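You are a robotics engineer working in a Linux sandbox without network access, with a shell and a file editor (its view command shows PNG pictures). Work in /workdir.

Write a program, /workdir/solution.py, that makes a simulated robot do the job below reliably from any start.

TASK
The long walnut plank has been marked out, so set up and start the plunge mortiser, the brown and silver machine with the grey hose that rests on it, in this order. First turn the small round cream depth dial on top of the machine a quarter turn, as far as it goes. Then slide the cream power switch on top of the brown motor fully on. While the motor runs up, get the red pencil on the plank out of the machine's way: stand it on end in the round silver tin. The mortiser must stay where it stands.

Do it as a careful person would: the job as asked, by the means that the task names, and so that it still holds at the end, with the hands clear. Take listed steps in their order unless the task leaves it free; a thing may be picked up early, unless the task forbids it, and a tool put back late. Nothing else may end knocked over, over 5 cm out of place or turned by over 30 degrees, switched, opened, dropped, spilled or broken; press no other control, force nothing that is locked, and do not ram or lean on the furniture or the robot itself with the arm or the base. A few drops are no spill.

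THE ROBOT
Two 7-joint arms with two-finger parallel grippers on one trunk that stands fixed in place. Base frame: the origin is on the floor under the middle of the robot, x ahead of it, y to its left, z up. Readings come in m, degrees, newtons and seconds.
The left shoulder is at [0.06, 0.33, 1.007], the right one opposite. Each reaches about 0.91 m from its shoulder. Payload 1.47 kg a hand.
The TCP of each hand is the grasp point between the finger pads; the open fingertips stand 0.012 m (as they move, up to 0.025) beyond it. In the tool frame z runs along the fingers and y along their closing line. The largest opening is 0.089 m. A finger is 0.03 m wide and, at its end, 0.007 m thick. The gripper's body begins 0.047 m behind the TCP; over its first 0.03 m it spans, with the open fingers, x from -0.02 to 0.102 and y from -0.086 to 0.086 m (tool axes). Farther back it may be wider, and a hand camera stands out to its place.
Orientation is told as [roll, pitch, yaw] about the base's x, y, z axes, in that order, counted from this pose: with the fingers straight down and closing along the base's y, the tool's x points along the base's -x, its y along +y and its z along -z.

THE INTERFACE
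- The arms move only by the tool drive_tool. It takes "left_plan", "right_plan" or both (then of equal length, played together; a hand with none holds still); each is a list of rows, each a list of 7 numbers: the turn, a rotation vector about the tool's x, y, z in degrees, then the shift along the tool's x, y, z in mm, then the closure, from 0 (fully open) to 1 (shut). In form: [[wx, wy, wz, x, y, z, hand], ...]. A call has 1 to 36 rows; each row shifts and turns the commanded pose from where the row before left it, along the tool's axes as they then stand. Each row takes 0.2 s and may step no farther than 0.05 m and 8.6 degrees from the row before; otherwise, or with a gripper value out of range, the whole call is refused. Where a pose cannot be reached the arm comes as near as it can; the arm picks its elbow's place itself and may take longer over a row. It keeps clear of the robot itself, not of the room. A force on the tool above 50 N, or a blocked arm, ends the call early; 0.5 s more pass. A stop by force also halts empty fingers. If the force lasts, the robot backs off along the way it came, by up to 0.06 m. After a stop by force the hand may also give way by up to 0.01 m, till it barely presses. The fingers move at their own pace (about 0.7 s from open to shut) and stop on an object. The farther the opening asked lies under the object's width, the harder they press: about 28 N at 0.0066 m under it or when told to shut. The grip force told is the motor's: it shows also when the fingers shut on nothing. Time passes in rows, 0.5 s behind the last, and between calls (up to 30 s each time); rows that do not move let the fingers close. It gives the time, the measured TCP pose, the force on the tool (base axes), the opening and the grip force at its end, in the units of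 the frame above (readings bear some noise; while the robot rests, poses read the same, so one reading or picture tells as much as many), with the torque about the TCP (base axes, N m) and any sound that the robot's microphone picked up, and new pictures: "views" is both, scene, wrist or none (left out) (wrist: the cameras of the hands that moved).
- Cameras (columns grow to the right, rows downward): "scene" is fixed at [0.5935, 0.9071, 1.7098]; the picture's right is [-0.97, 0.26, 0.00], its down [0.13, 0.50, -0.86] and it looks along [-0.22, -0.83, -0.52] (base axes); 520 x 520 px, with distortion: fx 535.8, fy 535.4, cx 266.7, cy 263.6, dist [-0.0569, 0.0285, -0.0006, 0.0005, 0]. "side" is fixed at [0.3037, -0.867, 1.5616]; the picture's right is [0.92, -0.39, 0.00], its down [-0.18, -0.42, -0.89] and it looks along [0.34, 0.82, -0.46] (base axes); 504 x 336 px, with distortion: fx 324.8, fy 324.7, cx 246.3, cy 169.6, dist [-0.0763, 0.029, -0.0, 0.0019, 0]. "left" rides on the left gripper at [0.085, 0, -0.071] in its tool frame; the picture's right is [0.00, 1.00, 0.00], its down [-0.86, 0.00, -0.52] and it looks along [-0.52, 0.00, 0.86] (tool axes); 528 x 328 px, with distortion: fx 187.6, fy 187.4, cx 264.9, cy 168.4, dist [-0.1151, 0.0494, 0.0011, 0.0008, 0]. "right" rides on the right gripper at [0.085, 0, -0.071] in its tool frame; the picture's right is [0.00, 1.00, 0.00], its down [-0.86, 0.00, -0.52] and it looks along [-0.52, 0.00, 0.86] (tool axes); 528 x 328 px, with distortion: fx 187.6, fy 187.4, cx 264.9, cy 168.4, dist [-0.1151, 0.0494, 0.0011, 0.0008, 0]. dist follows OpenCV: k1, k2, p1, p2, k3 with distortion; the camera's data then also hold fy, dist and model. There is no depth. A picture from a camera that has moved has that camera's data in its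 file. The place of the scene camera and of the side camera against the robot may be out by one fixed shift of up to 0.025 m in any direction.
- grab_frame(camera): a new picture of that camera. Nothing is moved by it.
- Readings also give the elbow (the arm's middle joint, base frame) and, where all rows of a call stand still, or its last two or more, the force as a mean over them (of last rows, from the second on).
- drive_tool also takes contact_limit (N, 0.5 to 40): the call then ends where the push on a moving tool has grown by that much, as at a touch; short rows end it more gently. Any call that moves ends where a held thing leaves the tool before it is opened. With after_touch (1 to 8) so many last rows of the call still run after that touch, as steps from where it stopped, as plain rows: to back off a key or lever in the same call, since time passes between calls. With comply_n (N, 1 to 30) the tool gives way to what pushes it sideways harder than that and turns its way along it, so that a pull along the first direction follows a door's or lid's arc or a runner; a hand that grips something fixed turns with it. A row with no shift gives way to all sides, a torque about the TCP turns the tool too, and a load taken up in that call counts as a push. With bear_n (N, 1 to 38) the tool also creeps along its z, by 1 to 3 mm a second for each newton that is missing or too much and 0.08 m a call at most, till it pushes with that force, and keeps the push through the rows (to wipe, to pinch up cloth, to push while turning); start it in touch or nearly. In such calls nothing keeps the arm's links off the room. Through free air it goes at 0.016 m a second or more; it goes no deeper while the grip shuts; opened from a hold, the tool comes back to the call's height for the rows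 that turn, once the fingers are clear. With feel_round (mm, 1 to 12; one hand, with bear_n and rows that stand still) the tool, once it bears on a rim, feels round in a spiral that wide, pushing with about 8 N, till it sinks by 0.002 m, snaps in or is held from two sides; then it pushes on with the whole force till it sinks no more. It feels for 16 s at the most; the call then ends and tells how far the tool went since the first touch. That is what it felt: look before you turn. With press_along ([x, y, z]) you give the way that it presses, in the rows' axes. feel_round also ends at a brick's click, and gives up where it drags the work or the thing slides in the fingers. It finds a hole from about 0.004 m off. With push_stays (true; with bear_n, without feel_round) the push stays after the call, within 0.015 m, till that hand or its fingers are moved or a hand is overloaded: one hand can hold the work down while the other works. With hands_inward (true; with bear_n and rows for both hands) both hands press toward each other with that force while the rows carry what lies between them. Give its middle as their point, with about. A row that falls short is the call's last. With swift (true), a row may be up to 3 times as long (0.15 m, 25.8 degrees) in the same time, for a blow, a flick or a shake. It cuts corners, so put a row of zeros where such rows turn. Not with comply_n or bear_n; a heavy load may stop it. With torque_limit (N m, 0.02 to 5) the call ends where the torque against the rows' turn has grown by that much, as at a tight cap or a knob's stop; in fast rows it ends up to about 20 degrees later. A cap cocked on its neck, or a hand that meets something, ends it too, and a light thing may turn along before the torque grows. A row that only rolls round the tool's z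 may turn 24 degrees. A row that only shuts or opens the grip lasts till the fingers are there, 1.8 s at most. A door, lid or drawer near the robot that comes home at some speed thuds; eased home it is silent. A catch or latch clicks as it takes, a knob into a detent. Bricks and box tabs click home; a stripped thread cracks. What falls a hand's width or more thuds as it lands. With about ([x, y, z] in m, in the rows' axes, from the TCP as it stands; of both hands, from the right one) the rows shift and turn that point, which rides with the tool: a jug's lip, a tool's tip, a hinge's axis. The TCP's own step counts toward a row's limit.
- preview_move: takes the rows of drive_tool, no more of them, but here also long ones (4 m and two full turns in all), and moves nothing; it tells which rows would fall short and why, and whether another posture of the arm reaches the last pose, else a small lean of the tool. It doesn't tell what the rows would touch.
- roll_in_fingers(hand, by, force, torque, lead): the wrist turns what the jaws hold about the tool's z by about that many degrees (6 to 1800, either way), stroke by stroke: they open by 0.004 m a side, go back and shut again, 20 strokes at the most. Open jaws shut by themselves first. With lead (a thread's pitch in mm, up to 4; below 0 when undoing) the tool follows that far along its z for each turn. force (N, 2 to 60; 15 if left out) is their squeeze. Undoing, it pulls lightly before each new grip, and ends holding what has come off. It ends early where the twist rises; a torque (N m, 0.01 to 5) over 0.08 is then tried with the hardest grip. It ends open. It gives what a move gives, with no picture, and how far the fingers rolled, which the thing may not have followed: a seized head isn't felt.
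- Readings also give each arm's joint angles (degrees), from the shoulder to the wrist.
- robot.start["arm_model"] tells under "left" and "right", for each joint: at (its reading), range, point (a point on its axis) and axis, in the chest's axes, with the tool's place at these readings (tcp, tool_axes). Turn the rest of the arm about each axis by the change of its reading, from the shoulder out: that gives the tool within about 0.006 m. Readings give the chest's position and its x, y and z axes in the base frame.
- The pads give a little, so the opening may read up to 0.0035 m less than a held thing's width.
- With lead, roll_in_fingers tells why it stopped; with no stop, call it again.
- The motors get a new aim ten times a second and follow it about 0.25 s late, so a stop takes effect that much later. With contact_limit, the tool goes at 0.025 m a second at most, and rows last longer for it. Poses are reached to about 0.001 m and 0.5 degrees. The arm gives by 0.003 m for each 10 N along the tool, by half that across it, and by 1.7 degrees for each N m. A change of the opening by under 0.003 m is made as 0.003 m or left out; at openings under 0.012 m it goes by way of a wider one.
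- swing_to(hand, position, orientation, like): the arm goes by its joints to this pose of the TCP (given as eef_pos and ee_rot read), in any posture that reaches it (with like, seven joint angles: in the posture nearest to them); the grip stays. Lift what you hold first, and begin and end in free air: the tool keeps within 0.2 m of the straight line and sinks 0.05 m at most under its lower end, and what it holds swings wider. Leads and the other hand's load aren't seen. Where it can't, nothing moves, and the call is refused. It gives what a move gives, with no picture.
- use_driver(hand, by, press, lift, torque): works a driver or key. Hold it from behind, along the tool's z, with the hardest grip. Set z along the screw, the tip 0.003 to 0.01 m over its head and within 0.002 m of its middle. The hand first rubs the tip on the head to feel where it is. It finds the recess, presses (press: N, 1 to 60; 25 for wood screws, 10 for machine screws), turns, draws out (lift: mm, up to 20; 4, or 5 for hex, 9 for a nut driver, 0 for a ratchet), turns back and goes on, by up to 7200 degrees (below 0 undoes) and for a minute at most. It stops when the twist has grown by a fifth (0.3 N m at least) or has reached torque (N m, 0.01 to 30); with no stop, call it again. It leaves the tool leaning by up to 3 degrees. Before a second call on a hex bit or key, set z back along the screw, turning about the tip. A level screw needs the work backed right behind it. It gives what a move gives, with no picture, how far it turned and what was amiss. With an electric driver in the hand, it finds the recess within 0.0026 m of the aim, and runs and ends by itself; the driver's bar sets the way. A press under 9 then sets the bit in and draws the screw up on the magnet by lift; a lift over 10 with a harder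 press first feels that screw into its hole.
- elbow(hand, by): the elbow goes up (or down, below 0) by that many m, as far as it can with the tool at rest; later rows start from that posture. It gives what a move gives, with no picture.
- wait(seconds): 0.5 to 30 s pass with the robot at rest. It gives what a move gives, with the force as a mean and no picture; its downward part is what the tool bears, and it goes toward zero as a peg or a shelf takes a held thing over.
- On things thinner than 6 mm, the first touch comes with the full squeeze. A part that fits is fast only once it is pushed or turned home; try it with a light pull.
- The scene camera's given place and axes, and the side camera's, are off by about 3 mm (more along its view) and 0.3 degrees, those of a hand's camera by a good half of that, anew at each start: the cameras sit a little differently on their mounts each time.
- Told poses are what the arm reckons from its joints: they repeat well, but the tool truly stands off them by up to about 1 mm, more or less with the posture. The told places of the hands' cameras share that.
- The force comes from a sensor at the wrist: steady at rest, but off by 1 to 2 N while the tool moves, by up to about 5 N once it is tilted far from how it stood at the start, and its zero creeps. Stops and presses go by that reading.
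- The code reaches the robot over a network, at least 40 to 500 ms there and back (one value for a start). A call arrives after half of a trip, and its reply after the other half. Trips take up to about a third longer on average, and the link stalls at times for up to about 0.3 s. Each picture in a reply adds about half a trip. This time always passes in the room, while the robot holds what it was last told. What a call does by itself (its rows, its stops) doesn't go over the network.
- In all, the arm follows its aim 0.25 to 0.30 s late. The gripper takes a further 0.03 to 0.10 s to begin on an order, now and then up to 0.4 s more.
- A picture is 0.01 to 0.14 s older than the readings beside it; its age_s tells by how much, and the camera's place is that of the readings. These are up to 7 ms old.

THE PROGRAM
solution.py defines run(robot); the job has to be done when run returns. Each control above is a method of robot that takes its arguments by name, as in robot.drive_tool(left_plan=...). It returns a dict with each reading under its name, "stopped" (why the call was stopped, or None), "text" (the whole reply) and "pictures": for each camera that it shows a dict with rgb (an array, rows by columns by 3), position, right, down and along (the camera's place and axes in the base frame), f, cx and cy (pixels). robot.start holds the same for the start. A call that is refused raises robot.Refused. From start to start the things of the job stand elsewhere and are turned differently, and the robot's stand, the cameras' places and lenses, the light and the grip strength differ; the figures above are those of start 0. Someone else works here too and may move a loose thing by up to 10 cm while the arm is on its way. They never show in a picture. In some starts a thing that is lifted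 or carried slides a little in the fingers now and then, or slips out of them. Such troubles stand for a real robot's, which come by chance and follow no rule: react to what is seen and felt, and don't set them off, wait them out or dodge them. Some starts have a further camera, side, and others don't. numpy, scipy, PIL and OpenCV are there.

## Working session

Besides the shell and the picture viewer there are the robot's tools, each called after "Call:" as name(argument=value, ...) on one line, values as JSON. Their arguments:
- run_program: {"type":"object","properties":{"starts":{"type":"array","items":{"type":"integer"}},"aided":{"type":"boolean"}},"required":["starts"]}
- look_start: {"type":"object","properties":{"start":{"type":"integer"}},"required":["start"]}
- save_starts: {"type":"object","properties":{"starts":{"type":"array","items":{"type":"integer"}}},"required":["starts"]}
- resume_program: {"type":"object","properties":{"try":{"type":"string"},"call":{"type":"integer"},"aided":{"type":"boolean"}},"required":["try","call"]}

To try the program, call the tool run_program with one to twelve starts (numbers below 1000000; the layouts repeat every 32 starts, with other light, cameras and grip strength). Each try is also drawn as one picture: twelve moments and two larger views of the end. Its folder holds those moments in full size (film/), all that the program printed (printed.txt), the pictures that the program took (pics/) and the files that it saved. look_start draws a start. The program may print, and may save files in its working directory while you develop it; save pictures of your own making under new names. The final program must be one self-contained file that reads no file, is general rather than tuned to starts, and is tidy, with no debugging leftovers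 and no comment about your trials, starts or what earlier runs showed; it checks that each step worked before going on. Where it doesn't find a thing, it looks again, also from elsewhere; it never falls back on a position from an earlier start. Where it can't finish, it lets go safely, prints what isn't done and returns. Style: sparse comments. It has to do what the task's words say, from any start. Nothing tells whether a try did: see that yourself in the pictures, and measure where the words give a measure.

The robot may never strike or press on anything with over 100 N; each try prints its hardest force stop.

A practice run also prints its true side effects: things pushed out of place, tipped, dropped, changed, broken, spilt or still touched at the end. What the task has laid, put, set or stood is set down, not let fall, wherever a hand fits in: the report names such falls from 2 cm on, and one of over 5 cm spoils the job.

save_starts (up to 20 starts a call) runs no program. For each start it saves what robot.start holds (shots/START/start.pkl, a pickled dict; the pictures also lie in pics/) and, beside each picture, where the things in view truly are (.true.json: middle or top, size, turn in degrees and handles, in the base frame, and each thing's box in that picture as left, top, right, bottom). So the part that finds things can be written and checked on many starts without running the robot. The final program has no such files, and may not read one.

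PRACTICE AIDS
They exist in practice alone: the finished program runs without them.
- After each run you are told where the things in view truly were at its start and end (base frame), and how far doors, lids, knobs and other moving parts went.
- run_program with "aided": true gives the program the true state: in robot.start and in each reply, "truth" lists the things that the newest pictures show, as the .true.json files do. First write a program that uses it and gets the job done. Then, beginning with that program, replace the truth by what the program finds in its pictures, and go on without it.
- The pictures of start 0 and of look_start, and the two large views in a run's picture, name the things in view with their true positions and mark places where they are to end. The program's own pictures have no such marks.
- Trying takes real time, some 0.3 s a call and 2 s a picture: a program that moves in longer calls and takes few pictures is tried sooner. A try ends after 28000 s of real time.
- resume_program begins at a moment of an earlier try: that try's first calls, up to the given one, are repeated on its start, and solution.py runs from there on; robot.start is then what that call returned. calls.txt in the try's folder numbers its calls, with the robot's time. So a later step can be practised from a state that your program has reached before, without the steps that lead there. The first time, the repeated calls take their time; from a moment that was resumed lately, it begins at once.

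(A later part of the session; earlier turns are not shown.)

```bash
cd /workdir && cat src/a_head.py src/b_vision.py
```

```text
"""Turn the mortiser's depth dial, slide its switch on, and stand the pencil in the tin."""
import itertools
from collections import Counter
from dataclasses import dataclass, replace

import cv2
import numpy as np
from scipy.spatial.transform import Rotation

UP = np.array([0.0, 0.0, 1.0])

# The hand, in tool axes (m).
TOOL_DOWN = np.diag([-1.0, 1.0, -1.0])
ACROSS_FINGERS = np.array([0.0, 1.0, 0.0])
FULL_OPENING = 0.0888
TIP = 0.0247
PICK_OPENING = 0.032
FINGER_HALF_WIDTH = 0.015
FINGER_THICKNESS = 0.007
CAMERA_AT = np.array([0.085, 0.0, -0.071])
CAMERA_SLANT = 31.0
UPPER_ARM = 0.298
FOREARM = 0.351
FOREARM_KINK = 12.7
FLANGE_LENGTH = 0.247
WRIST_OFFSET = 0.076
ARM_STRETCH = 0.638

# The things (m). The mortiser's frame: origin on top of the dial's bar, x the way the switch slides.
SEARCH_HEIGHT = 1.075
DIAL_ABOVE_PLANK = 0.127
BAR_HEIGHT = 0.0105
SWITCH_BEHIND_DIAL = 0.046
SWITCH_TRAVEL = 0.014
RIDGE_AHEAD = 0.004
PLATE_BELOW_BAR = 0.010
SWITCH_BELOW_BAR = 0.007
PLANK_MIDDLE = 0.046
PLANK_HALF_WIDTH = 0.098
PLANK_THICKNESS = 0.049
PENCIL_LENGTH = 0.172
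PENCIL_RADIUS = 0.004
FERRULE = (-0.076, -0.062)
PAINT_END = 0.074
TIN_RADIUS = 0.029
TIN_HEIGHT = 0.090
TIN_FLOOR = 0.004


class Failed(Exception):
    pass


# ---------------------------------------------------------------- geometry

def unit(v):
    return np.asarray(v, float) / np.linalg.norm(v)


def heading(degrees):
    a = np.radians(degrees)
    return np.stack([np.cos(a), np.sin(a), np.zeros_like(a)], -1)


def bearing(v):
    v = np.asarray(v)
    return np.degrees(np.arctan2(v[..., 1], v[..., 0]))


def wrap(degrees, period=360.0):
    return (degrees + period / 2) % period - period / 2


def turn(axis, degrees):
    """Rotation matrices about one axis or many, by one angle or many."""
    vectors = axis * np.asarray(degrees, float)[..., None]
    matrices = Rotation.from_rotvec(vectors.reshape(-1, 3), degrees=True).as_matrix()
    return matrices.reshape(*vectors.shape, 3)


def rotation_between(a, b):
    """Rotation vector (degrees, in a's axes) from orientation a to b."""
    return Rotation.from_matrix(a.T @ b).as_rotvec(degrees=True)


def tool_axes(yaw, tilt=0.0, toward=None):
    """Fingers down with the camera's side at `yaw`, then tilted to point toward the bearing `toward`."""
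    toward = yaw if toward is None else toward
    return turn(heading(toward - 90), tilt) @ turn(UP, yaw + 180) @ TOOL_DOWN


def finger_drop(axes, opening):
    """How far the lowest finger corner lies under the point midway between the fingertips."""
    return abs(axes[..., 2, 0]) * FINGER_HALF_WIDTH + abs(axes[..., 2, 1]) * (opening / 2 + FINGER_THICKNESS)


@dataclass
class Frame:
    origin: np.ndarray
    yaw: float

    def to_base(self, points):
        return np.asarray(points, float) @ turn(UP, self.yaw).T + self.origin

    def to_local(self, points):
        return (np.asarray(points, float) - self.origin) @ turn(UP, self.yaw)


# ---------------------------------------------------------------- pictures

def grid(xs, ys, z=0.0):
    x, y = np.meshgrid(xs, ys)
    return np.stack([x, y, np.full_like(x, z)], -1)


class View:
    """A picture with its camera. `hidden` marks the pixels that show the camera's own hand."""

    def __init__(self, picture, shift=(0.0, 0.0, 0.0)):
        self.rgb = np.asarray(picture["rgb"], np.float32)[..., :3]
        self.position = np.asarray(picture["position"], float) + shift
        self.axes = np.array([picture["right"], picture["down"], picture["along"]], float)
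        self.focal = np.array([picture["f"], picture.get("fy", picture["f"])])
        self.centre = np.array([picture["cx"], picture["cy"]])
        self.dist = np.asarray(picture.get("dist", np.zeros(5)), float)
        self.hidden = np.zeros(self.rgb.shape[:2], np.uint8)

    def project(self, points):
        d = (np.asarray(points, float) - self.position) @ self.axes.T
        depth = np.maximum(d[..., 2], 1e-3)
        x, y = np.clip(d[..., 0] / depth, -3, 3), np.clip(d[..., 1] / depth, -3, 3)
        k1, k2, p1, p2, k3 = self.dist
        r = x * x + y * y
        gain = 1 + r * (k1 + r * (k2 + r * k3))
        bent = np.stack([x * gain + 2 * p1 * x * y + p2 * (r + 2 * x * x),
                         y * gain + p1 * (r + 2 * y * y) + 2 * p2 * x * y], -1)
        return np.where(d[..., 2:] > 1e-3, bent * self.focal + self.centre, -1e3)

    def sample(self, points):
        """Colours at a 2-D array of base points, and whether each is in sight."""
        pixels = self.project(points).astype(np.float32)
        colours = cv2.remap(self.rgb, pixels, None, cv2.INTER_LINEAR, borderMode=cv2.BORDER_REPLICATE)
        return colours, cv2.remap(self.hidden, pixels, None, cv2.INTER_NEAREST, borderValue=1) == 0

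    def hide_hand(self, tcp, axes, opening):
        half = opening / 2
        tip = 0.014 if opening > 0.08 else TIP + 0.002
        parts = [[(x, y, -0.043) for x in (-0.03, 0.024) for y in (-0.06, 0.06)]]
        for side in (-1, 1):
            for levels in (((tip, 0.010), (-0.02, 0.020)), ((-0.02, 0.020), (-0.045, 0.055))):
                parts.append([(x, side * (half + y), z) for x in (-0.018, 0.018)
                              for z, thick in levels for y in (-0.002, thick)])
        for part in parts:
            corners = self.project(tcp + np.array(part) @ axes.T)
            cv2.fillConvexPoly(self.hidden, cv2.convexHull(corners.round().astype(np.int32)), 1)

    def on_level(self, point, z):
        """Where the line of sight through `point` meets the level z."""
        ray = point - self.position
        return self.position + ray * (z - self.position[2]) / ray[2]


def lightness(colours):
    return np.log(colours.mean(-1) + 15)


def redness(colours):
    return (colours[..., 0] - colours[..., 1]) / (colours[..., 0] + colours[..., 1] + 20)


def peaks(score, spacing, floor, count):
    tops = (score >= cv2.dilate(score, np.ones((spacing, spacing), np.uint8))) & (score > floor)
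    return sorted(zip(*np.nonzero(tops)), key=lambda rc: -score[rc])[:count]


def ranked(fits):
    return sorted(fits, key=lambda fit: -fit[0])


def correlation(values, model):
    values, model = values - values.mean(-1, keepdims=True), model - model.mean()
    return values @ model / (np.linalg.norm(values, axis=-1) * np.linalg.norm(model) + 1e-6)


def mortiser_model():
    """Points on the mortiser's top with the lightness and redness to expect there."""
    motor = grid(np.arange(-0.070, 0.025, 0.003), np.arange(-0.021, 0.022, 0.003), -0.013).reshape(-1, 3)
    x, y = motor[:, 0], motor[:, 1]
    bar = (abs(x) < 0.013) & (abs(y) < 0.004)
    plate = (abs(x + SWITCH_BEHIND_DIAL) < 0.011) & (abs(y) < 0.008)
    disc = (np.hypot(x, y) < 0.015) & ~bar
    motor[bar, 2], motor[plate, 2] = -0.002, -0.008
    neck = grid(np.arange(-0.19, -0.09, 0.005), [-0.008, 0.0, 0.008], -0.04).reshape(-1, 3)
    bridge = grid(np.arange(0.088, 0.11, 0.007), np.arange(-0.04, 0.041, 0.01), 0.008).reshape(-1, 3)
    light = np.r_[np.where(bar | plate, 1.0, np.where(disc, -0.1, 0.0)), np.zeros(len(neck)), np.ones(len(bridge))]
    red = np.r_[np.where(bar | plate | disc, 0.0, 1.0), np.ones(len(neck)), np.zeros(len(bridge))]
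    return np.vstack([motor, neck, bridge]), light, red


def find_mortiser(view):
    """Rough frames that the mortiser may have in a picture, likeliest first."""
    model, light, red = mortiser_model()

    def best_fit(places, yaws):
        frames = [Frame(p, yaw) for p in places for yaw in yaws]
        colours, seen = view.sample(np.array([f.to_base(model) for f in frames]))
        score = (correlation(lightness(colours), light) + correlation(redness(colours), red)) / 2 * seen.mean(-1)
        return score.max(), frames[score.argmax()]

    points = grid(np.arange(0.2, 1.1, 0.002), np.arange(-0.9, 0.9, 0.002), SEARCH_HEIGHT)
    colours, seen = view.sample(points)
    level = lightness(colours)
    spots = (cv2.GaussianBlur(level, None, 2) - cv2.GaussianBlur(level, None, 7)) * seen
    fits = ranked(best_fit([points[rc]], np.arange(0, 360, 7.5)) for rc in peaks(spots, 9, 0.1, 120))
    nudges = grid(np.arange(-0.008, 0.009, 0.002), np.arange(-0.008, 0.009, 0.002)).reshape(-1, 3)
    fits = ranked(best_fit(f.origin + nudges, f.yaw + np.arange(-8, 9, 2)) for _, f in fits[:4])
    return [frame for score, frame in fits if score > 0.55]


@dataclass
class Controls:
    eye: np.ndarray
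    dial: np.ndarray
    bar_yaw: float
    switch: np.ndarray


def find_controls(view, machine):
    """The cream bar and the cream slider in a picture from close above, or None."""
    step = 0.0005
    points = machine.to_base(grid(np.arange(-0.11, 0.07, step), np.arange(-0.06, 0.06, step)))
    colours, seen = view.sample(points)
    level = cv2.GaussianBlur(colours[..., 1], None, 1)
    rise = cv2.morphologyEx(level, cv2.MORPH_TOPHAT, np.ones((61, 61), np.uint8))
    for share in (0.45, 0.33, 0.22, 0.6):
        count, labels = cv2.connectedComponents((rise > share * np.percentile(rise, 99)).astype(np.uint8))
        bars, plates = [], []
        for label in range(1, count):
            blob = labels == label
            if not 500 < blob.sum() < 3200 or not seen[blob].all():
                continue
            spread, directions = np.linalg.eigh(np.cov(points[blob][:, :2].T))
            width, length = np.sqrt(12 * spread)
            middle = points[blob].mean(0)
            if 0.022 < length < 0.036 and 0.006 < width < 0.0135:
                bars.append((middle, bearing(directions[:, 1])))
            elif 0.018 < length < 0.033 and 0.014 < width < 0.024:
                plates.append(middle)
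        found = [Controls(view.position, dial, yaw, plate) for (dial, yaw), plate in itertools.product(bars, plates)
                 if 0.024 < np.linalg.norm(dial - plate) < 0.056
                 and abs(wrap(bearing(dial - plate) - machine.yaw)) < 15]
        if found:
            return min(found, key=lambda c: np.linalg.norm(c.dial - machine.origin))
    return None


def fit_mortiser(sightings, height):
    """From (tool axes, controls) pairs: the mortiser's frame, the camera's offset, the slider's distance."""
    rows, values = [np.eye(7)[4:] * 0.15], [np.zeros(3)]
    for axes, controls in sightings:
        for i, (seen_at, z) in enumerate(((controls.dial, height), (controls.switch, height - SWITCH_BELOW_BAR))):
            slope = (seen_at - controls.eye)[:2] / (seen_at - controls.eye)[2]
            rows.append(np.c_[np.eye(4)[2 * i:2 * i + 2], np.outer(slope, axes[2]) - axes[:2]])
            values.append(controls.eye[:2] + slope * (z - controls.eye[2]))
    dial, switch, offset = np.split(np.linalg.lstsq(np.vstack(rows), np.concatenate(values), rcond=None)[0], (2, 4))
    return Frame(np.r_[dial, height], bearing(dial - switch)), offset, np.linalg.norm(dial - switch)


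def bench_grid(machine, step, height):
    """Points at a height above the plank, all along it and to both sides of it."""
    xs, ys = np.arange(PLANK_MIDDLE - 0.2, PLANK_MIDDLE + 0.3, step), np.arange(-1.0, 0.6, step)
    return machine.to_base(grid(xs, ys, height - DIAL_ABOVE_PLANK))


@dataclass
class Pencil:
    middle: np.ndarray
    along: np.ndarray
    in_sight: float = 1.0


def stripe(view, starts, ends, count=48):
    """How much redder and lighter than its two flanks each segment is along its length; NaN out of sight."""
    points = starts[:, None] + np.linspace(0, 1, count)[:, None] * (ends - starts)[:, None]
    sight = points - view.position
    across = np.cross(sight, (ends - starts)[:, None])
    reach = 0.007 + 1.5 * np.linalg.norm(sight, axis=-1, keepdims=True) / view.focal[0]
    across *= reach / (np.linalg.norm(across, axis=-1, keepdims=True) + 1e-9)
    (middle, seen), (left, _), (right, _) = (view.sample(points + side * across) for side in (0, 1, -1))
    return [np.where(seen, tone(middle) - np.maximum(tone(left), tone(right)), np.nan) for tone in (redness, lightness)]


def past_edge(machine, points):
    """How far points lie outside the plank's nearer edge."""
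    return abs(machine.to_local(points)[..., 0] - PLANK_MIDDLE) - PLANK_HALF_WIDTH


def find_pencil(view, machine):
    """The pencil lying on the plank or on the bench beside it, or None."""
    step = 0.002
    points = bench_grid(machine, step, PENCIL_RADIUS)
    colours, seen = view.sample(points)
    red = cv2.GaussianBlur(redness(colours), None, 0.6)
    ridge = cv2.morphologyEx(red, cv2.MORPH_TOPHAT, cv2.getStructuringElement(cv2.MORPH_ELLIPSE, (11, 11)))
    ridge = np.clip(ridge - 0.03, 0, 0.15) * seen
    half = int(0.07 / step)
    responses = []
    for angle in range(0, 180, 4):
        kernel = np.zeros((2 * half + 1,) * 2, np.float32)
        dx, dy = (heading(angle)[:2] * half).round().astype(int)
        cv2.line(kernel, (half - dx, half - dy), (half + dx, half + dy), 1.0)
        responses.append(cv2.filter2D(ridge, -1, kernel / kernel.sum(), borderType=cv2.BORDER_CONSTANT))
    responses = np.array(responses)
    fits = []
    for r, c in peaks(responses.max(0), 21, 0.03, 8):
        score, pencil = fit_pencil(view, points[r, c], machine.yaw + 4 * responses[:, r, c].argmax())
        if past_edge(machine, pencil.middle) > 0:
            lower = view.on_level(pencil.middle, pencil.middle[2] - PLANK_THICKNESS)
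            score, pencil = fit_pencil(view, lower, bearing(pencil.along))
        fits.append((score * pencil.in_sight ** 2, pencil))
    fits = ranked(fits)
    return fits[0][1] if fits and fits[0][0] > 0.1 else None


def fit_pencil(view, middle, yaw):
    """The score and place of the pencil that fits best near a level line."""
    offsets = np.arange(-0.005, 0.0051, 0.0005)
    for _ in range(2):
        along, across = heading(yaw), heading(yaw + 90)
        a, b = (m.ravel()[:, None] for m in np.meshgrid(offsets, offsets))
        starts, ends = middle - 0.06 * along + a * across, middle + 0.06 * along + b * across
        fit = np.nan_to_num(stripe(view, starts, ends)[0]).clip(0).mean(1)
        weight = np.clip(fit - 0.75 * fit.max(), 1e-9, None)
        start, end = (np.average(p, 0, weight) for p in (starts, ends))
        middle, yaw = (start + end) / 2, bearing(end - start)
    return fit_length(view, middle, heading(yaw))


def fit_length(view, middle, along):
    """Slide the pencil's pattern along a line, either way round. The paint may glint instead of showing red."""
    stations = np.arange(-200, 201) * 0.001
    red, light = (tone[0] for tone in stripe(view, (middle - 0.2 * along)[None], (middle + 0.2 * along)[None], 401))
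    seen, pixels = np.isfinite(red), view.project(middle + stations[:, None] * along)
    weight = seen * np.linalg.norm(np.gradient(pixels, axis=0), axis=1).clip(0, 3)
    red, light, near = np.nan_to_num(red), np.nan_to_num(light), seen & (abs(stations) < PENCIL_LENGTH / 2)
    if near.sum() < 30:
        return 0.0, Pencil(middle, along)
    strength = max(np.percentile(red[near], 75), 0.05)
    red = np.clip(red / strength / 0.4 - 0.5, 0, 1)
    shows = np.maximum(red, np.clip(light / 0.15 - 0.5, 0, 1))
    fits = []
    for way in (1, -1):
        place = way * (stations - stations[100:-100, None])
        ferrule = (place > FERRULE[0]) & (place < FERRULE[1])
        painted = (place > -PENCIL_LENGTH / 2) & (place < PAINT_END) & ~ferrule
        match = (painted * (2 * shows - 1) + ferrule * (shows - 2 * red)) @ weight
        best = round(np.median(np.flatnonzero(match >= match.max() - 1e-6)))
        cover = np.average((shows + red) / 2, weights=weight * painted[best] + 1e-9)
        beyond = red[abs(place[best]) > PENCIL_LENGTH / 2 + 0.01].mean()
        pencil = Pencil(middle + stations[100 + best] * along, along, seen[painted[best]].mean())
        fits.append((match[best], strength * cover ** 2 * (1 - beyond) ** 2, pencil))
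    return ranked(fits)[0][1:]


def confirm_pencil(view, pencil, slack):
    """The pencil as this picture shows it, if that is within `slack` of where it is expected; else None."""
    score, seen = fit_pencil(view, pencil.middle, bearing(pencil.along))
    return seen if score > 0.015 and np.linalg.norm(seen.middle - pencil.middle) < slack else None


@dataclass
class Hold:
    """The pencil in the hand, in tool axes from between the fingertips: its free end and the way to it."""
    end: np.ndarray
    along: np.ndarray

    def points(self, tips, axes):
        local = self.end - np.linspace(0, PENCIL_LENGTH, 9)[:, None] * self.along
        return tips[..., None, :] + np.einsum("...ij,kj->...ki", axes, local)

    def swung(self, degrees):
        along = turn(ACROSS_FINGERS, degrees) @ self.along
        return Hold(self.end + (self.end @ self.along) * (along - self.along), along)

    def fan(self, tips, axes):
        """Places that the pencil may have swung to unnoticed."""
        return np.concatenate([self.swung(d).points(tips, axes)[..., :4, :] for d in (-32, -16, 16, 32)], -2)


def find_swing(view, tip, axes, hold):
    """Degrees by which the held pencil has swung, from where its red ends between the fingers; or None."""
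    slope = np.degrees(np.arctan2(hold.along[2], -hold.along[0]))
    seen_end_on = not -10 < slope < 38
    if seen_end_on:
        return 0.0
    swings = np.arange(43 - slope, -9, -0.5)
    ends = hold.swung(swings).end[:, None] + np.arange(-0.012, 0.0121, 0.001)[:, None] * ACROSS_FINGERS
    red = cv2.GaussianBlur(redness(view.sample(tip + ends @ axes.T)[0]), None, 0.8).max(1)
    drop = red[:-6] - red[6:]
    return swings[drop.argmax() + 4] if drop.max() > 0.04 else None


def rim_score(view, centres):
    """How well a ring brighter than a grey inside shows all round each centre."""
    spokes = heading(np.arange(0, 360, 10.0))
    rings = [view.sample(centres[:, None] + r * spokes) for r in TIN_RADIUS + np.array([-0.012, -0.005, 0, 0.003])]
    (core, _), (inside, seen_in), (rim, _), (outside, seen_out) = rings
    edge = np.maximum(lightness(rim), lightness(outside)) - lightness(inside)
    seen = seen_in & seen_out
    edge = np.sort(np.where(seen, np.tanh(edge.clip(-0.1) / 0.6), 0), 1)
    colourful = np.median(abs(redness(core)), 1)
    return (edge[:, 4:20].mean(1) + edge.mean(1)) / 2 * np.clip(1.6 - colourful / 0.1, 0, 1)


def fit_tin(view, centre, slack):
    """The score and place of the rim that fits best within `slack` of a point."""
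    places = centre + grid(*[np.arange(-slack, slack + 0.0005, 0.001)] * 2).reshape(-1, 3)
    score = rim_score(view, places)
    return score.max(), np.average(places, 0, np.clip(score - 0.9 * score.max(), 1e-9, None))


def find_tin(view, machine):
    """The middle of the tin's rim, or None."""
    points = bench_grid(machine, 0.004, TIN_HEIGHT)
    score = np.array([rim_score(view, row) for row in points], np.float32)
    fits = ranked(fit_tin(view, points[rc], 0.004) for rc in peaks(score, 7, 0.05, 6))
    return fits[0][1] if fits and fits[0][0] > 0.58 else None


def standing_score(views, tin):
    """How clearly two of the pictures show one red line that rises from the tin's floor past its rim."""
    spots = grid(np.arange(-0.027, 0.028, 0.003), np.arange(-0.027, 0.028, 0.003)).reshape(-1, 3)
    spots = spots[np.linalg.norm(spots, axis=1) < TIN_RADIUS]
    feet, crossings = (np.array(p) for p in zip(*itertools.product(spots[::3], spots)))
    rise = crossings - feet + (TIN_HEIGHT - TIN_FLOOR) * UP
    rise /= np.linalg.norm(rise, axis=1, keepdims=True)
    starts = tin + crossings
    scores = [np.median(np.nan_to_num(stripe(v, starts, starts + 0.055 * rise, 12)[0]), 1) for v in views]
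    return np.sort(scores, 0)[-2].max()
```

```bash
cd /workdir && cat src/c_plan.py src/d_arm.py
```

```text
# ---------------------------------------------------------------- planning

# Spheres (x, y, z, radius) round the hand, in tool axes from the TCP; the first four are the fingers.
HAND = np.array([(0, s * 0.014, z, 0.017) for s in (-1, 1) for z in (0.012, -0.015)]
                + [(0, s * y, z, r) for s in (-1, 1) for y, z, r in (
                    (0.028, -0.035, 0.017), (0.048, -0.046, 0.017), (0.028, -0.07, 0.030), (0.012, -0.115, 0.040))]
                + [(-0.043, 0, -0.095, 0.027), (0.09, 0, -0.075, 0.025), (0.06, 0, -0.1, 0.015)]
                + [(0, 0, z, 0.041) for z in (-0.16, -0.21, -0.255)])
# Rounded blocks (x from, x to, y from, y to, top, radius) round the mortiser, in its frame.
MORTISER = np.array([(-0.28, 0.06, -0.02, 0.02, -0.030, 0.030),       # motor
                     (0.07, 0.12, -0.052, 0.052, 0.005, 0.012),       # bridge
                     (0.13, 0.24, -0.04, 0.04, -0.020, 0.020),        # fence and knob
                     (0.055, 0.055, -0.066, -0.066, -0.042, 0.009),   # fence lock
                     (-0.05, 0.04, -0.068, -0.068, -0.094, 0.019),    # dust nozzle
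                     (-0.22, -0.05, -0.072, -0.072, -0.091, 0.023),   # hose cuff
                     (-0.27, -0.22, -0.06, 0.15, -0.015, 0.022),      # hose loop
                     (-0.20, 0.30, 0.15, 0.45, -0.050, 0.020)])       # hose run
DETOUR_COST = 20.0


@dataclass
class Bench:
    machine: Frame
    tin: np.ndarray = None

    @property
    def plank(self):
        return self.machine.origin[2] - DIAL_ABOVE_PLANK

    def headroom(self, points):
        """From each point to the plank or to the bench under it."""
        above = points[..., 2] - self.plank
        return np.minimum(np.hypot(past_edge(self.machine, points).clip(0), above.clip(0)), above + PLANK_THICKNESS)

    def distance(self, points):
        """From each point to the mortiser or the tin."""
        x, y, z = np.moveaxis(self.machine.to_local(points)[..., None], -2, 0)
        x0, x1, y0, y1, top, radius = MORTISER.T
        outside = (x - x.clip(x0, x1)) ** 2 + (y - y.clip(y0, y1)) ** 2 + (z - top).clip(0) ** 2
        distance = (np.sqrt(outside) - radius).min(-1)
        if self.tin is not None:
            d = points - self.tin
            side = np.linalg.norm(d[..., :2], axis=-1) - TIN_RADIUS - 0.002
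            distance = np.minimum(distance, np.hypot(side.clip(0), d[..., 2].clip(0)))
        return distance


def wrist_point(shoulder, tips, axes):
    z = axes[..., 2]
    flange = tips - (TIP + FLANGE_LENGTH) * z
    out = flange - shoulder
    across = out - (out * z).sum(-1, keepdims=True) * z
    return flange - WRIST_OFFSET * across / (np.linalg.norm(across, axis=-1, keepdims=True) + 1e-9)


def stretch(shoulder, tips, axes):
    return np.linalg.norm(wrist_point(shoulder, tips, axes) - shoulder, axis=-1)


def hand_clearance(bench, tips, axes):
    """Least room round the hand; the fingers are free to touch what lies under them."""
    centres = tips[..., None, :] + np.einsum("...ij,kj->...ki", axes, HAND[:, :3] - (0, 0, TIP))
    over_plank = (centres[..., 4:, 2] - HAND[4:, 3]).min(-1) - bench.plank
    room = bench.headroom(centres) - HAND[:, 3]
    beside = np.minimum(room[..., 4:].min(-1), past_edge(bench.machine, tips))
    above = np.where(tips[..., 2] > bench.plank - 0.01, over_plank, beside)
    return np.minimum((bench.distance(centres) - HAND[:, 3]).min(-1), above)


def twist(axes):
    """The bearing of the camera's side once the tool's tilt is taken out."""
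    x, z = axes[..., 0], axes[..., 2]
    level = x[..., :2] + z[..., :2] * (x[..., 2] / (1 - z[..., 2]))[..., None]
    return bearing(level)


def wrist_bend(wrist, axes):
    """Degrees by which the tool is bent down from the forearm and sideways; `wrist` counts from the shoulder."""
    reach = np.linalg.norm(wrist, axis=-1, keepdims=True)
    outward = heading(bearing(wrist))
    corner = np.arccos(((reach ** 2 + FOREARM ** 2 - UPPER_ARM ** 2) / (2 * reach * FOREARM)).clip(-1, 1))
    pitch = np.arcsin(wrist[..., 2:] / reach) - corner - np.radians(FOREARM_KINK)
    under = np.sin(pitch) * outward - np.cos(pitch) * UP
    return [np.degrees(np.arcsin((way * axes[..., 2]).sum(-1).clip(-1, 1))) for way in (under, np.cross(outward, UP))]


def pose_cost(bench, shoulder, tips, axes):
    """Large where a pose is cramped, near a limit of the arm, or out of the question (inf)."""
    roll = abs(wrap(twist(axes) - bearing(tips - shoulder)))
    wrist = wrist_point(shoulder, tips, axes) - shoulder
    reach, inner = np.linalg.norm(wrist, axis=-1), np.linalg.norm(wrist[..., :2], axis=-1)
    down, sideways = wrist_bend(wrist, axes)
    clear = hand_clearance(bench, tips, axes)
    excess = np.array([(reach - 0.615) / 0.02, (0.33 - inner) / 0.08, (0.03 - clear) / 0.012, (roll - 120) / 30,
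                       (24 - np.hypot(down.clip(0), sideways)) / 7, (5 - down) / 10])
    possible = (reach < ARM_STRETCH) & (inner > 0.18) & (clear > 0.008) & (roll < 160)
    return np.where(possible, (excess.clip(0) ** 2).sum(0), np.inf)


def cheapest(cost):
    return np.argsort(cost)[:np.isfinite(cost).sum()]


@dataclass
class Grasp:
    cost: float
    tip: np.ndarray
    axes: np.ndarray
    hold: Hold
    kind: tuple


def grasps(bench, shoulder, pencil):
    """Ways to take the pencil, cheapest first; the fingers lean toward its free end."""
    options = np.array(list(itertools.product((1, -1), (0.052, 0.040, 0), (0, 8, 15, 22, 29, 35, 42, 50, 58),
                                              (0, 4, -4, 8, -8), (0, 12, -12, 24, -24), (0, 180))), float)
    way, offset, tilt, side, swivel, camera = options.T
    yaw = bearing(pencil.along) + 90 * (1 - way) + swivel
    free = heading(yaw)
    axes = turn(free, side) @ turn(heading(yaw - 90), tilt) @ turn(UP, yaw + camera + 180) @ TOOL_DOWN
    place = pencil.middle - (way * offset)[:, None] * pencil.along
    tips = place + np.outer(abs(axes[:, 2, 0]) * FINGER_HALF_WIDTH - PENCIL_RADIUS, UP)
    cost = np.maximum(pose_cost(bench, shoulder, tips, axes), pose_cost(bench, shoulder, tips + 0.02 * UP, axes))
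    cost += (side / 4) ** 2 + (swivel / 10) ** 2 + ((tilt - 15) / 20) ** 2 + (offset == 0.040) + 6 * (camera == 0)
    # Closing at an angle swings the pencil round; it needs room for that and must stay off the plank's edge.
    middles = place + offset[:, None] * free
    sector = heading(yaw + np.outer((-0.5, 0.0, 0.4), swivel))
    swept = place + (offset + np.linspace(-0.09, 0.09, 10)[:, None])[:, None, :, None] * sector
    cramped = (bench.distance(swept).min((0, 1)) < 0.012) | (abs(past_edge(bench.machine, middles)) < 0.01)
    cost[(swivel != 0) & cramped] = np.inf
    for i in cheapest(cost):
        hold = Hold(axes[i].T @ (middles[i] + PENCIL_LENGTH / 2 * free[i] - tips[i]), axes[i].T @ free[i])
        yield Grasp(cost[i], tips[i], axes[i], hold, (offset[i], tilt[i], camera[i]))


@dataclass
class Insertion:
    cost: float
    tip: np.ndarray
    axes: np.ndarray
    down: np.ndarray


def insertion(bench, shoulder, hold):
    """The cheapest pose with the pencil's free end on the tin's floor; its cost is inf if there is none."""
    toward, lean = np.array(list(itertools.product(np.arange(-180, 180, 10.0), (0.0, 6.0, 12.0)))).T
    level = unit(UP - hold.along * hold.along[2])
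    in_tool = np.array([hold.along, level, np.cross(hold.along, level)])
    back = turn(heading(toward - 90), -lean)
    down, ahead = back @ -UP, np.einsum("nij,nj->ni", back, heading(toward))
    axes = np.stack([down, ahead, np.cross(down, ahead)], -1) @ in_tool
    foot = bench.tin - (TIN_HEIGHT - TIN_FLOOR) * UP + (down - down * UP) * 0.04
    tips = foot - axes @ hold.end
    cost = np.maximum(pose_cost(bench, shoulder, tips, axes), pose_cost(bench, shoulder, tips - 0.11 * down, axes))
    tilt = np.degrees(np.arccos(-axes[:, 2, 2]))
    cost += (wrap(toward - bearing(bench.tin - shoulder)) / 45) ** 2 + lean / 2 + ((tilt - 70) / 8).clip(0) ** 2
    cost[tilt > 84] = np.inf
    i = cost.argmin()
    return Insertion(cost[i], tips[i], axes[i], down[i])


@dataclass
class Plan:
    """Who takes the pencil and how; if not `direct`, it is only put down again in a better place."""
    cost: float
    arm: object
    grasp: Grasp
    direct: bool


def plan_transfer(bench, arms, pencil, failures):
    """The easiest way to bring the pencil into the tin, or None."""
    best = None
    for arm in arms:
        known = {}
        for grasp in grasps(bench, arm.shoulder, pencil):
            if best and grasp.cost > best.cost:
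                break
            if grasp.kind not in known:
                known[grasp.kind] = min(insertion(bench, arm.shoulder, grasp.hold).cost, DETOUR_COST)
            cost = grasp.cost + known[grasp.kind] + 2 * failures[arm.side, grasp.kind]
            if best is None or cost < best.cost:
                best = Plan(cost, arm, grasp, known[grasp.kind] < DETOUR_COST)
    return best


@dataclass
class Stroke:
    cost: float
    arm: object
    tip: np.ndarray
    axes: np.ndarray
    shift: np.ndarray


def strokes(bench, arms, pencil):
    """Sweeps of the shut fingers that roll the pencil over the plank, toward a place where it can be taken."""
    station, tilt, aside, camera = np.array(list(itertools.product(
        (0, 0.04, -0.04, 0.068, -0.068), range(0, 41, 8), range(-60, 61, 30), range(0, 360, 45)))).T
    for way, length in itertools.product((1, -1), (0.02, 0.04, 0.06)):
        ahead = way * np.cross(UP, pencil.along)
        after, shift = Pencil(pencil.middle + length * ahead, pencil.along), (length + 0.012) * ahead
        points = after.middle + np.outer(np.linspace(-0.5, 0.5, 13), PENCIL_LENGTH * pencil.along)
        if past_edge(bench.machine, after.middle + 0.02 * ahead) > -0.01 or bench.distance(points).min() < 0.005:
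            continue
        plan = plan_transfer(bench, arms, after, Counter())
        for arm in arms:
            toward = bearing(pencil.middle - arm.shoulder) + aside
            axes = turn(heading(toward - 90), tilt) @ turn(UP, toward + camera + 180) @ TOOL_DOWN
            tips = pencil.middle + np.outer(station, pencil.along) - 0.028 * ahead
            tips[:, 2] = bench.plank + finger_drop(axes, 0.0)
            cost = np.max([pose_cost(bench, arm.shoulder, tips + by, axes) for by in (0.02 * UP, 0, shift)], 0)
            cost += (tilt / 25) ** 2 + (station / 0.05) ** 2 + (plan.cost if plan else 3 * DETOUR_COST)
            # Fingers that point the way they push would ride up on the pencil.
            cost[axes[..., 2] @ ahead > 0.15] = np.inf
            yield from (Stroke(cost[i], arm, tips[i], axes[i], shift) for i in cheapest(cost)[:1])


def resting_pose(bench, arms, shoulder, grasp):
    """A pose that lays the held pencil on the plank where it is easy to take again, or None."""
    height = PENCIL_RADIUS - DIAL_ABOVE_PLANK
    spots = grid(PLANK_MIDDLE + np.array([-0.03, 0, 0.03]), np.arange(-0.66, -0.15, 0.03), height)
    middles, swing = (np.array(v) for v in zip(*itertools.product(
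        bench.machine.to_base(spots.reshape(-1, 3)), (0, 25, -25, 50, -50))))
    axes, hold = turn(UP, swing) @ grasp.axes, grasp.hold
    tips = middles - axes @ (hold.end - PENCIL_LENGTH / 2 * hold.along)
    room = bench.distance(hold.points(tips, axes)).min(1)
    cost = np.maximum(pose_cost(bench, shoulder, tips, axes), pose_cost(bench, shoulder, tips + 0.03 * UP, axes))
    cost += ((0.08 - room) / 0.02).clip(0) ** 2 + (swing / 40) ** 2 + np.linalg.norm(tips - grasp.tip, axis=1) / 0.1
    cost[room < 0.035] = np.inf

    def total(i):
        plan = plan_transfer(bench, arms, Pencil(middles[i], axes[i] @ hold.along), Counter())
        return cost[i] + (plan.cost if plan else 2 * DETOUR_COST)

    return min(((total(i), tips[i], axes[i]) for i in cheapest(cost)[:12]), key=lambda c: c[0], default=(None,))[1:]


def within_reach(shoulder, tips, axes):
    """The axes, tilted outward about the fingertips as far as the arm's length demands."""
    hinge = heading(bearing(tips - shoulder) - 90)
    for _ in range(8):
        axes = turn(hinge, (stretch(shoulder, tips, axes) - ARM_STRETCH).clip(0, 0.04) / 0.0047) @ axes
    return axes


def blend(shoulder, start, goal):
    """Poses from start to goal; the hand rolls the way round that the wrist allows."""
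    ends = []
    for tip, axes in (start, goal):
        z = axes[:, 2]
        lean = np.degrees(np.arccos(np.clip(-z[2], -1, 1))) * heading(bearing(z))
        radial = bearing(tip - shoulder)
        ends.append(np.r_[tip, radial + wrap(twist(axes) - radial), lean])
    change = ends[1] - ends[0]
    count = int(max(np.linalg.norm(change[:3]) / 0.02, np.linalg.norm(change[3:]) / 5)) + 2
    way = np.linspace(*ends, count)
    hinges = np.cross(way[:, 4:], UP)
    return way[:, :3], turn(hinges, 1) @ turn(UP, way[:, 3] + 180) @ TOOL_DOWN


def route(bench, shoulder, start, goal, hold=None, margin=0.03):
    """Poses from above the start to above the goal that pass over whatever is in the way."""
    tips, axes = blend(shoulder, start, goal)
    steps = np.arange(len(tips))
    if hold:
        # A carried pencil stays over the middle of the plank.
        astray = bench.machine.to_local(hold.points(tips, axes)[:, 4])[:, 0] - PLANK_MIDDLE
        leeway = 0.012 * (np.minimum(steps, steps[::-1]) - 1).clip(0)
        tips -= np.outer(astray.clip(-leeway, leeway), heading(bench.machine.yaw))
    raised = tips[:, None] + np.arange(0, 0.3, 0.005)[:, None] * UP
    leaned = within_reach(shoulder, raised, np.repeat(axes[:, None], raised.shape[1], 1))
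    lowest = raised[..., 2] - finger_drop(leaned, 0.03)
    room = hand_clearance(bench, raised, leaned)
    if hold:
        points = hold.points(raised, leaned)
        room = np.minimum(room, bench.distance(points).min(-1) + 0.005)
        room = np.minimum(room, bench.distance(hold.fan(raised, leaned)).min(-1) + 0.02)
        lowest = np.minimum(lowest, points[..., 2].min(-1) - PENCIL_RADIUS)
    free = (room > margin) & (lowest > bench.plank + 0.015)
    if not free.any(1).all():
        raise Failed("there is no free way for the hand")
    heights = raised[np.arange(len(tips)), free.argmax(1), 2]
    heights = (heights - 0.02 * (abs(steps[:, None] - steps) - 1).clip(0)).max(1)
    tips[:, 2] = np.minimum(np.maximum.accumulate(heights), np.maximum.accumulate(heights[::-1])[::-1])
    return list(zip(tips, within_reach(shoulder, tips, axes)))


def behind_fingers(points):
    """Whether the shut fingers hide points (tool axes, from the TCP) from the hand's camera."""
    rays = points - CAMERA_AT
    _, y, z = np.moveaxis(CAMERA_AT + rays * (FINGER_HALF_WIDTH - CAMERA_AT[0]) / rays[..., :1], -1, 0)
    return abs(y) < np.interp(z, (-0.05, -0.02, TIP, TIP + 0.005), (0.08, 0.026, 0.016, 0.0))


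def beside_tin(bench, shoulder, start, way_in, hold):
    """A fingertip place, reached by a low way, with the pencil upright and the tin in sight."""
    spokes = heading(np.arange(0, 360, 20.0))
    stops = way_in.tip + np.vstack([0.08 * spokes, 0.11 * spokes]) + 0.018 * UP
    cost = pose_cost(bench, shoulder, stops, np.broadcast_to(way_in.axes, (len(stops), 3, 3)))
    astray = bench.machine.to_local(hold.points(stops, way_in.axes)[:, 4])[:, 0] - PLANK_MIDDLE
    cost += (astray / np.where(astray < 0, 0.018, 0.03)) ** 2
    cost += (np.linalg.norm(stops - start[0], axis=1) + np.linalg.norm(stops - way_in.tip, axis=1)) / 0.04
    best = np.inf, None
    for i in cheapest(cost):
        if cost[i] < best[0]:
            tips, axes = map(np.array, zip(*route(bench, shoulder, start, (stops[i], way_in.axes), hold)))
            heights = hold.points(tips, axes)[..., 2].min(1) - bench.plank
            hidden = behind_fingers((bench.tin + TIN_RADIUS * spokes - tips[-1]) @ axes[-1] + (0, 0, TIP)).mean()
            total = cost[i] + (heights - 0.03).clip(0).sum() / 0.1 + (hidden / 0.1) ** 2
            best = min(best, (total, stops[i]), key=lambda b: b[0])
    if best[1] is None or np.isinf(way_in.cost):
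        raise Failed("the tin stands out of reach")
    return best[1]


# ---------------------------------------------------------------- the arms

class Arm:
    """One arm. Its poses are the point midway between the fingertips and the tool's axes."""

    def __init__(self, robot, side):
        self.robot, self.side = robot, side
        self.outward = 1 if side == "left" else -1
        self.shoulder = np.add(robot.start["arm_model"][side]["point"][0], robot.start["chest position"])
        self.opening = FULL_OPENING
        self.camera_offset = np.zeros(3)
        self.unfolded = False
        self.clicked = False
        self.read(robot.start)
        self.tip, self.axes = self.measured

    def read(self, reply):
        axes = Rotation.from_euler("xyz", reply[f"{self.side}_ee_rot"], degrees=True).as_matrix() @ TOOL_DOWN
        self.measured = reply[f"{self.side}_eef_pos"] + TIP * axes[:, 2], axes
        self.force = np.array(reply.get(f"{self.side}_mean force", reply[f"{self.side}_wrist_force"]))
        self.torque = np.array(reply[f"{self.side}_ft_torque"])
        self.width = reply[f"{self.side}_width"]
        self.elbow = np.array(reply[f"{self.side}_elbow"])
        self.joints = reply[f"{self.side}_joint angles"]
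        self.clicked |= any("heard" in line and "click" in line for line in reply.get("text", "").splitlines())

    def drive(self, poses, **options):
        """One row for each pose; tells why it stopped early, or None."""
        for first in range(0, len(poses), 36):
            rows, (tip, axes) = [], (self.tip, self.axes)
            for next_tip, next_axes in poses[first:first + 36]:
                shift = axes.T @ (next_tip - tip - TIP * (next_axes[:, 2] - axes[:, 2]))
                row = [*rotation_between(axes, next_axes), *1000 * shift, 1 - self.opening / FULL_OPENING]
                rows.append([float(value) for value in row])
                tip, axes = next_tip, next_axes
            reply = self.robot.drive_tool(**{f"{self.side}_plan": rows}, **options)
            self.read(reply)
            short = (np.linalg.norm(self.measured[0] - tip) > 0.01
                     or np.linalg.norm(rotation_between(self.measured[1], axes)) > 5)
            if reply["stopped"] or short:
                self.tip, self.axes = self.measured
                return reply["stopped"] or "it fell short"
            self.tip, self.axes = tip, axes
        return None

    def follow(self, way, step=0.03, angle=7.0, rest=2, **options):
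        """Straight from pose to pose, in rows of at most `step` and `angle`, then `rest` still rows."""
        poses, (tip, axes) = [], (self.tip, self.axes)
        for next_tip, next_axes in way:
            twirl = rotation_between(axes, next_axes)
            count = int(np.ceil(max(np.linalg.norm(next_tip - tip) / step, np.linalg.norm(twirl) / angle) - 1e-6))
            poses += [(tip + s * (next_tip - tip), axes @ turn(twirl, s)) for s in np.linspace(0, 1, count + 1)[1:]]
            tip, axes = next_tip, next_axes
        return self.drive(poses + [(tip, axes)] * rest, **options)

    def shift(self, by, **options):
        return self.follow([(self.tip + by, self.axes)], **options)

    def touch(self, by, limit=3.0, step=0.002):
        """Creep until something is felt; tells whether it was."""
        return self.shift(by, step=step, rest=0, contact_limit=limit) is not None

    def grip(self, opening):
        if opening != self.opening:
            self.opening = opening
            self.follow([], rest=2)

    def travel(self, bench, tip, axes, hold=None, land=False):
        """Over all obstacles to a pose; without `land` it stays as far above it as they demand."""
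        self.unfold()
        way = route(bench, self.shoulder, (self.tip, self.axes), (tip, axes), hold)
        way += [(tip, axes)] * land
        stopped = self.follow(way, rest=3)
        if stopped and hold and not self.holds_pencil():
            return
        if stopped:
            raise Failed(f"the {self.side} arm did not get where it was sent: {stopped}")
        self.raise_elbow()

    def raise_elbow(self):
        """Keep the forearm off the bench: an elbow that has sunk goes back to the top of its circle."""
        axis = unit(wrist_point(self.shoulder, *self.measured) - self.shoulder)
        spoke = self.elbow - self.shoulder - ((self.elbow - self.shoulder) @ axis) * axis
        if np.linalg.norm(spoke) * np.linalg.norm(axis[:2]) - spoke[2] > 0.08:
            self.read(self.robot.elbow(hand=self.side, by=0.3))

    def rest_pose(self, aside=15.0):
        yaw = aside * self.outward
        return self.shoulder + 0.36 * heading(yaw) + 0.28 * UP, tool_axes(yaw, 15.0)

    def withdraw(self, bench):
        self.travel(bench, *self.rest_pose())
        self.unfolded = False

    def wound_up(self):
        return abs(self.joints[2]) > 60

    def unfold(self):
        """Into the posture with the camera outward, from which the wrist can roll both ways."""
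        if self.unfolded:
            return
        tip, axes = self.rest_pose()
        reply = self.robot.swing_to(
            hand=self.side, position=(tip - TIP * axes[:, 2]).tolist(),
            orientation=Rotation.from_matrix(axes @ TOOL_DOWN).as_euler("xyz", degrees=True).tolist(),
            like=[-15.0, -10.0, 0.0, 75.0, 0.0, 100.0, 0.0])
        self.read(reply)
        if reply["stopped"]:
            self.tip, self.axes = self.measured
            raise Failed(f"the {self.side} arm was stopped: {reply['stopped']}")
        self.tip, self.axes, self.unfolded = tip, axes, True

    def holds_pencil(self):
        return self.opening == 0 and 0.003 < self.width < 0.013

    def picture(self):
        tip, axes = self.measured
        view = View(self.robot.grab_frame(camera=self.side)["pictures"][self.side], axes @ self.camera_offset)
        view.hide_hand(tip - TIP * axes[:, 2], axes, self.width)
        return view

    def look_down(self, bench, point, height, yaw):
        """A picture from `height` straight above a point, or as nearly so as the arm reaches."""
        radial = bearing(point - self.shoulder)
        axes = tool_axes(radial + np.clip(wrap(yaw - radial), -70, 70), CAMERA_SLANT)
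        tip = point + height * UP - axes @ (CAMERA_AT - (0, 0, TIP))
        while stretch(self.shoulder, tip, turn(heading(radial - 90), 15) @ axes) > ARM_STRETCH:
            tip = tip - 0.01 * unit((tip - self.shoulder) * (1, 1, 0))
        self.travel(bench, tip, axes)
        self.grip(FULL_OPENING)
        return self.picture()
```

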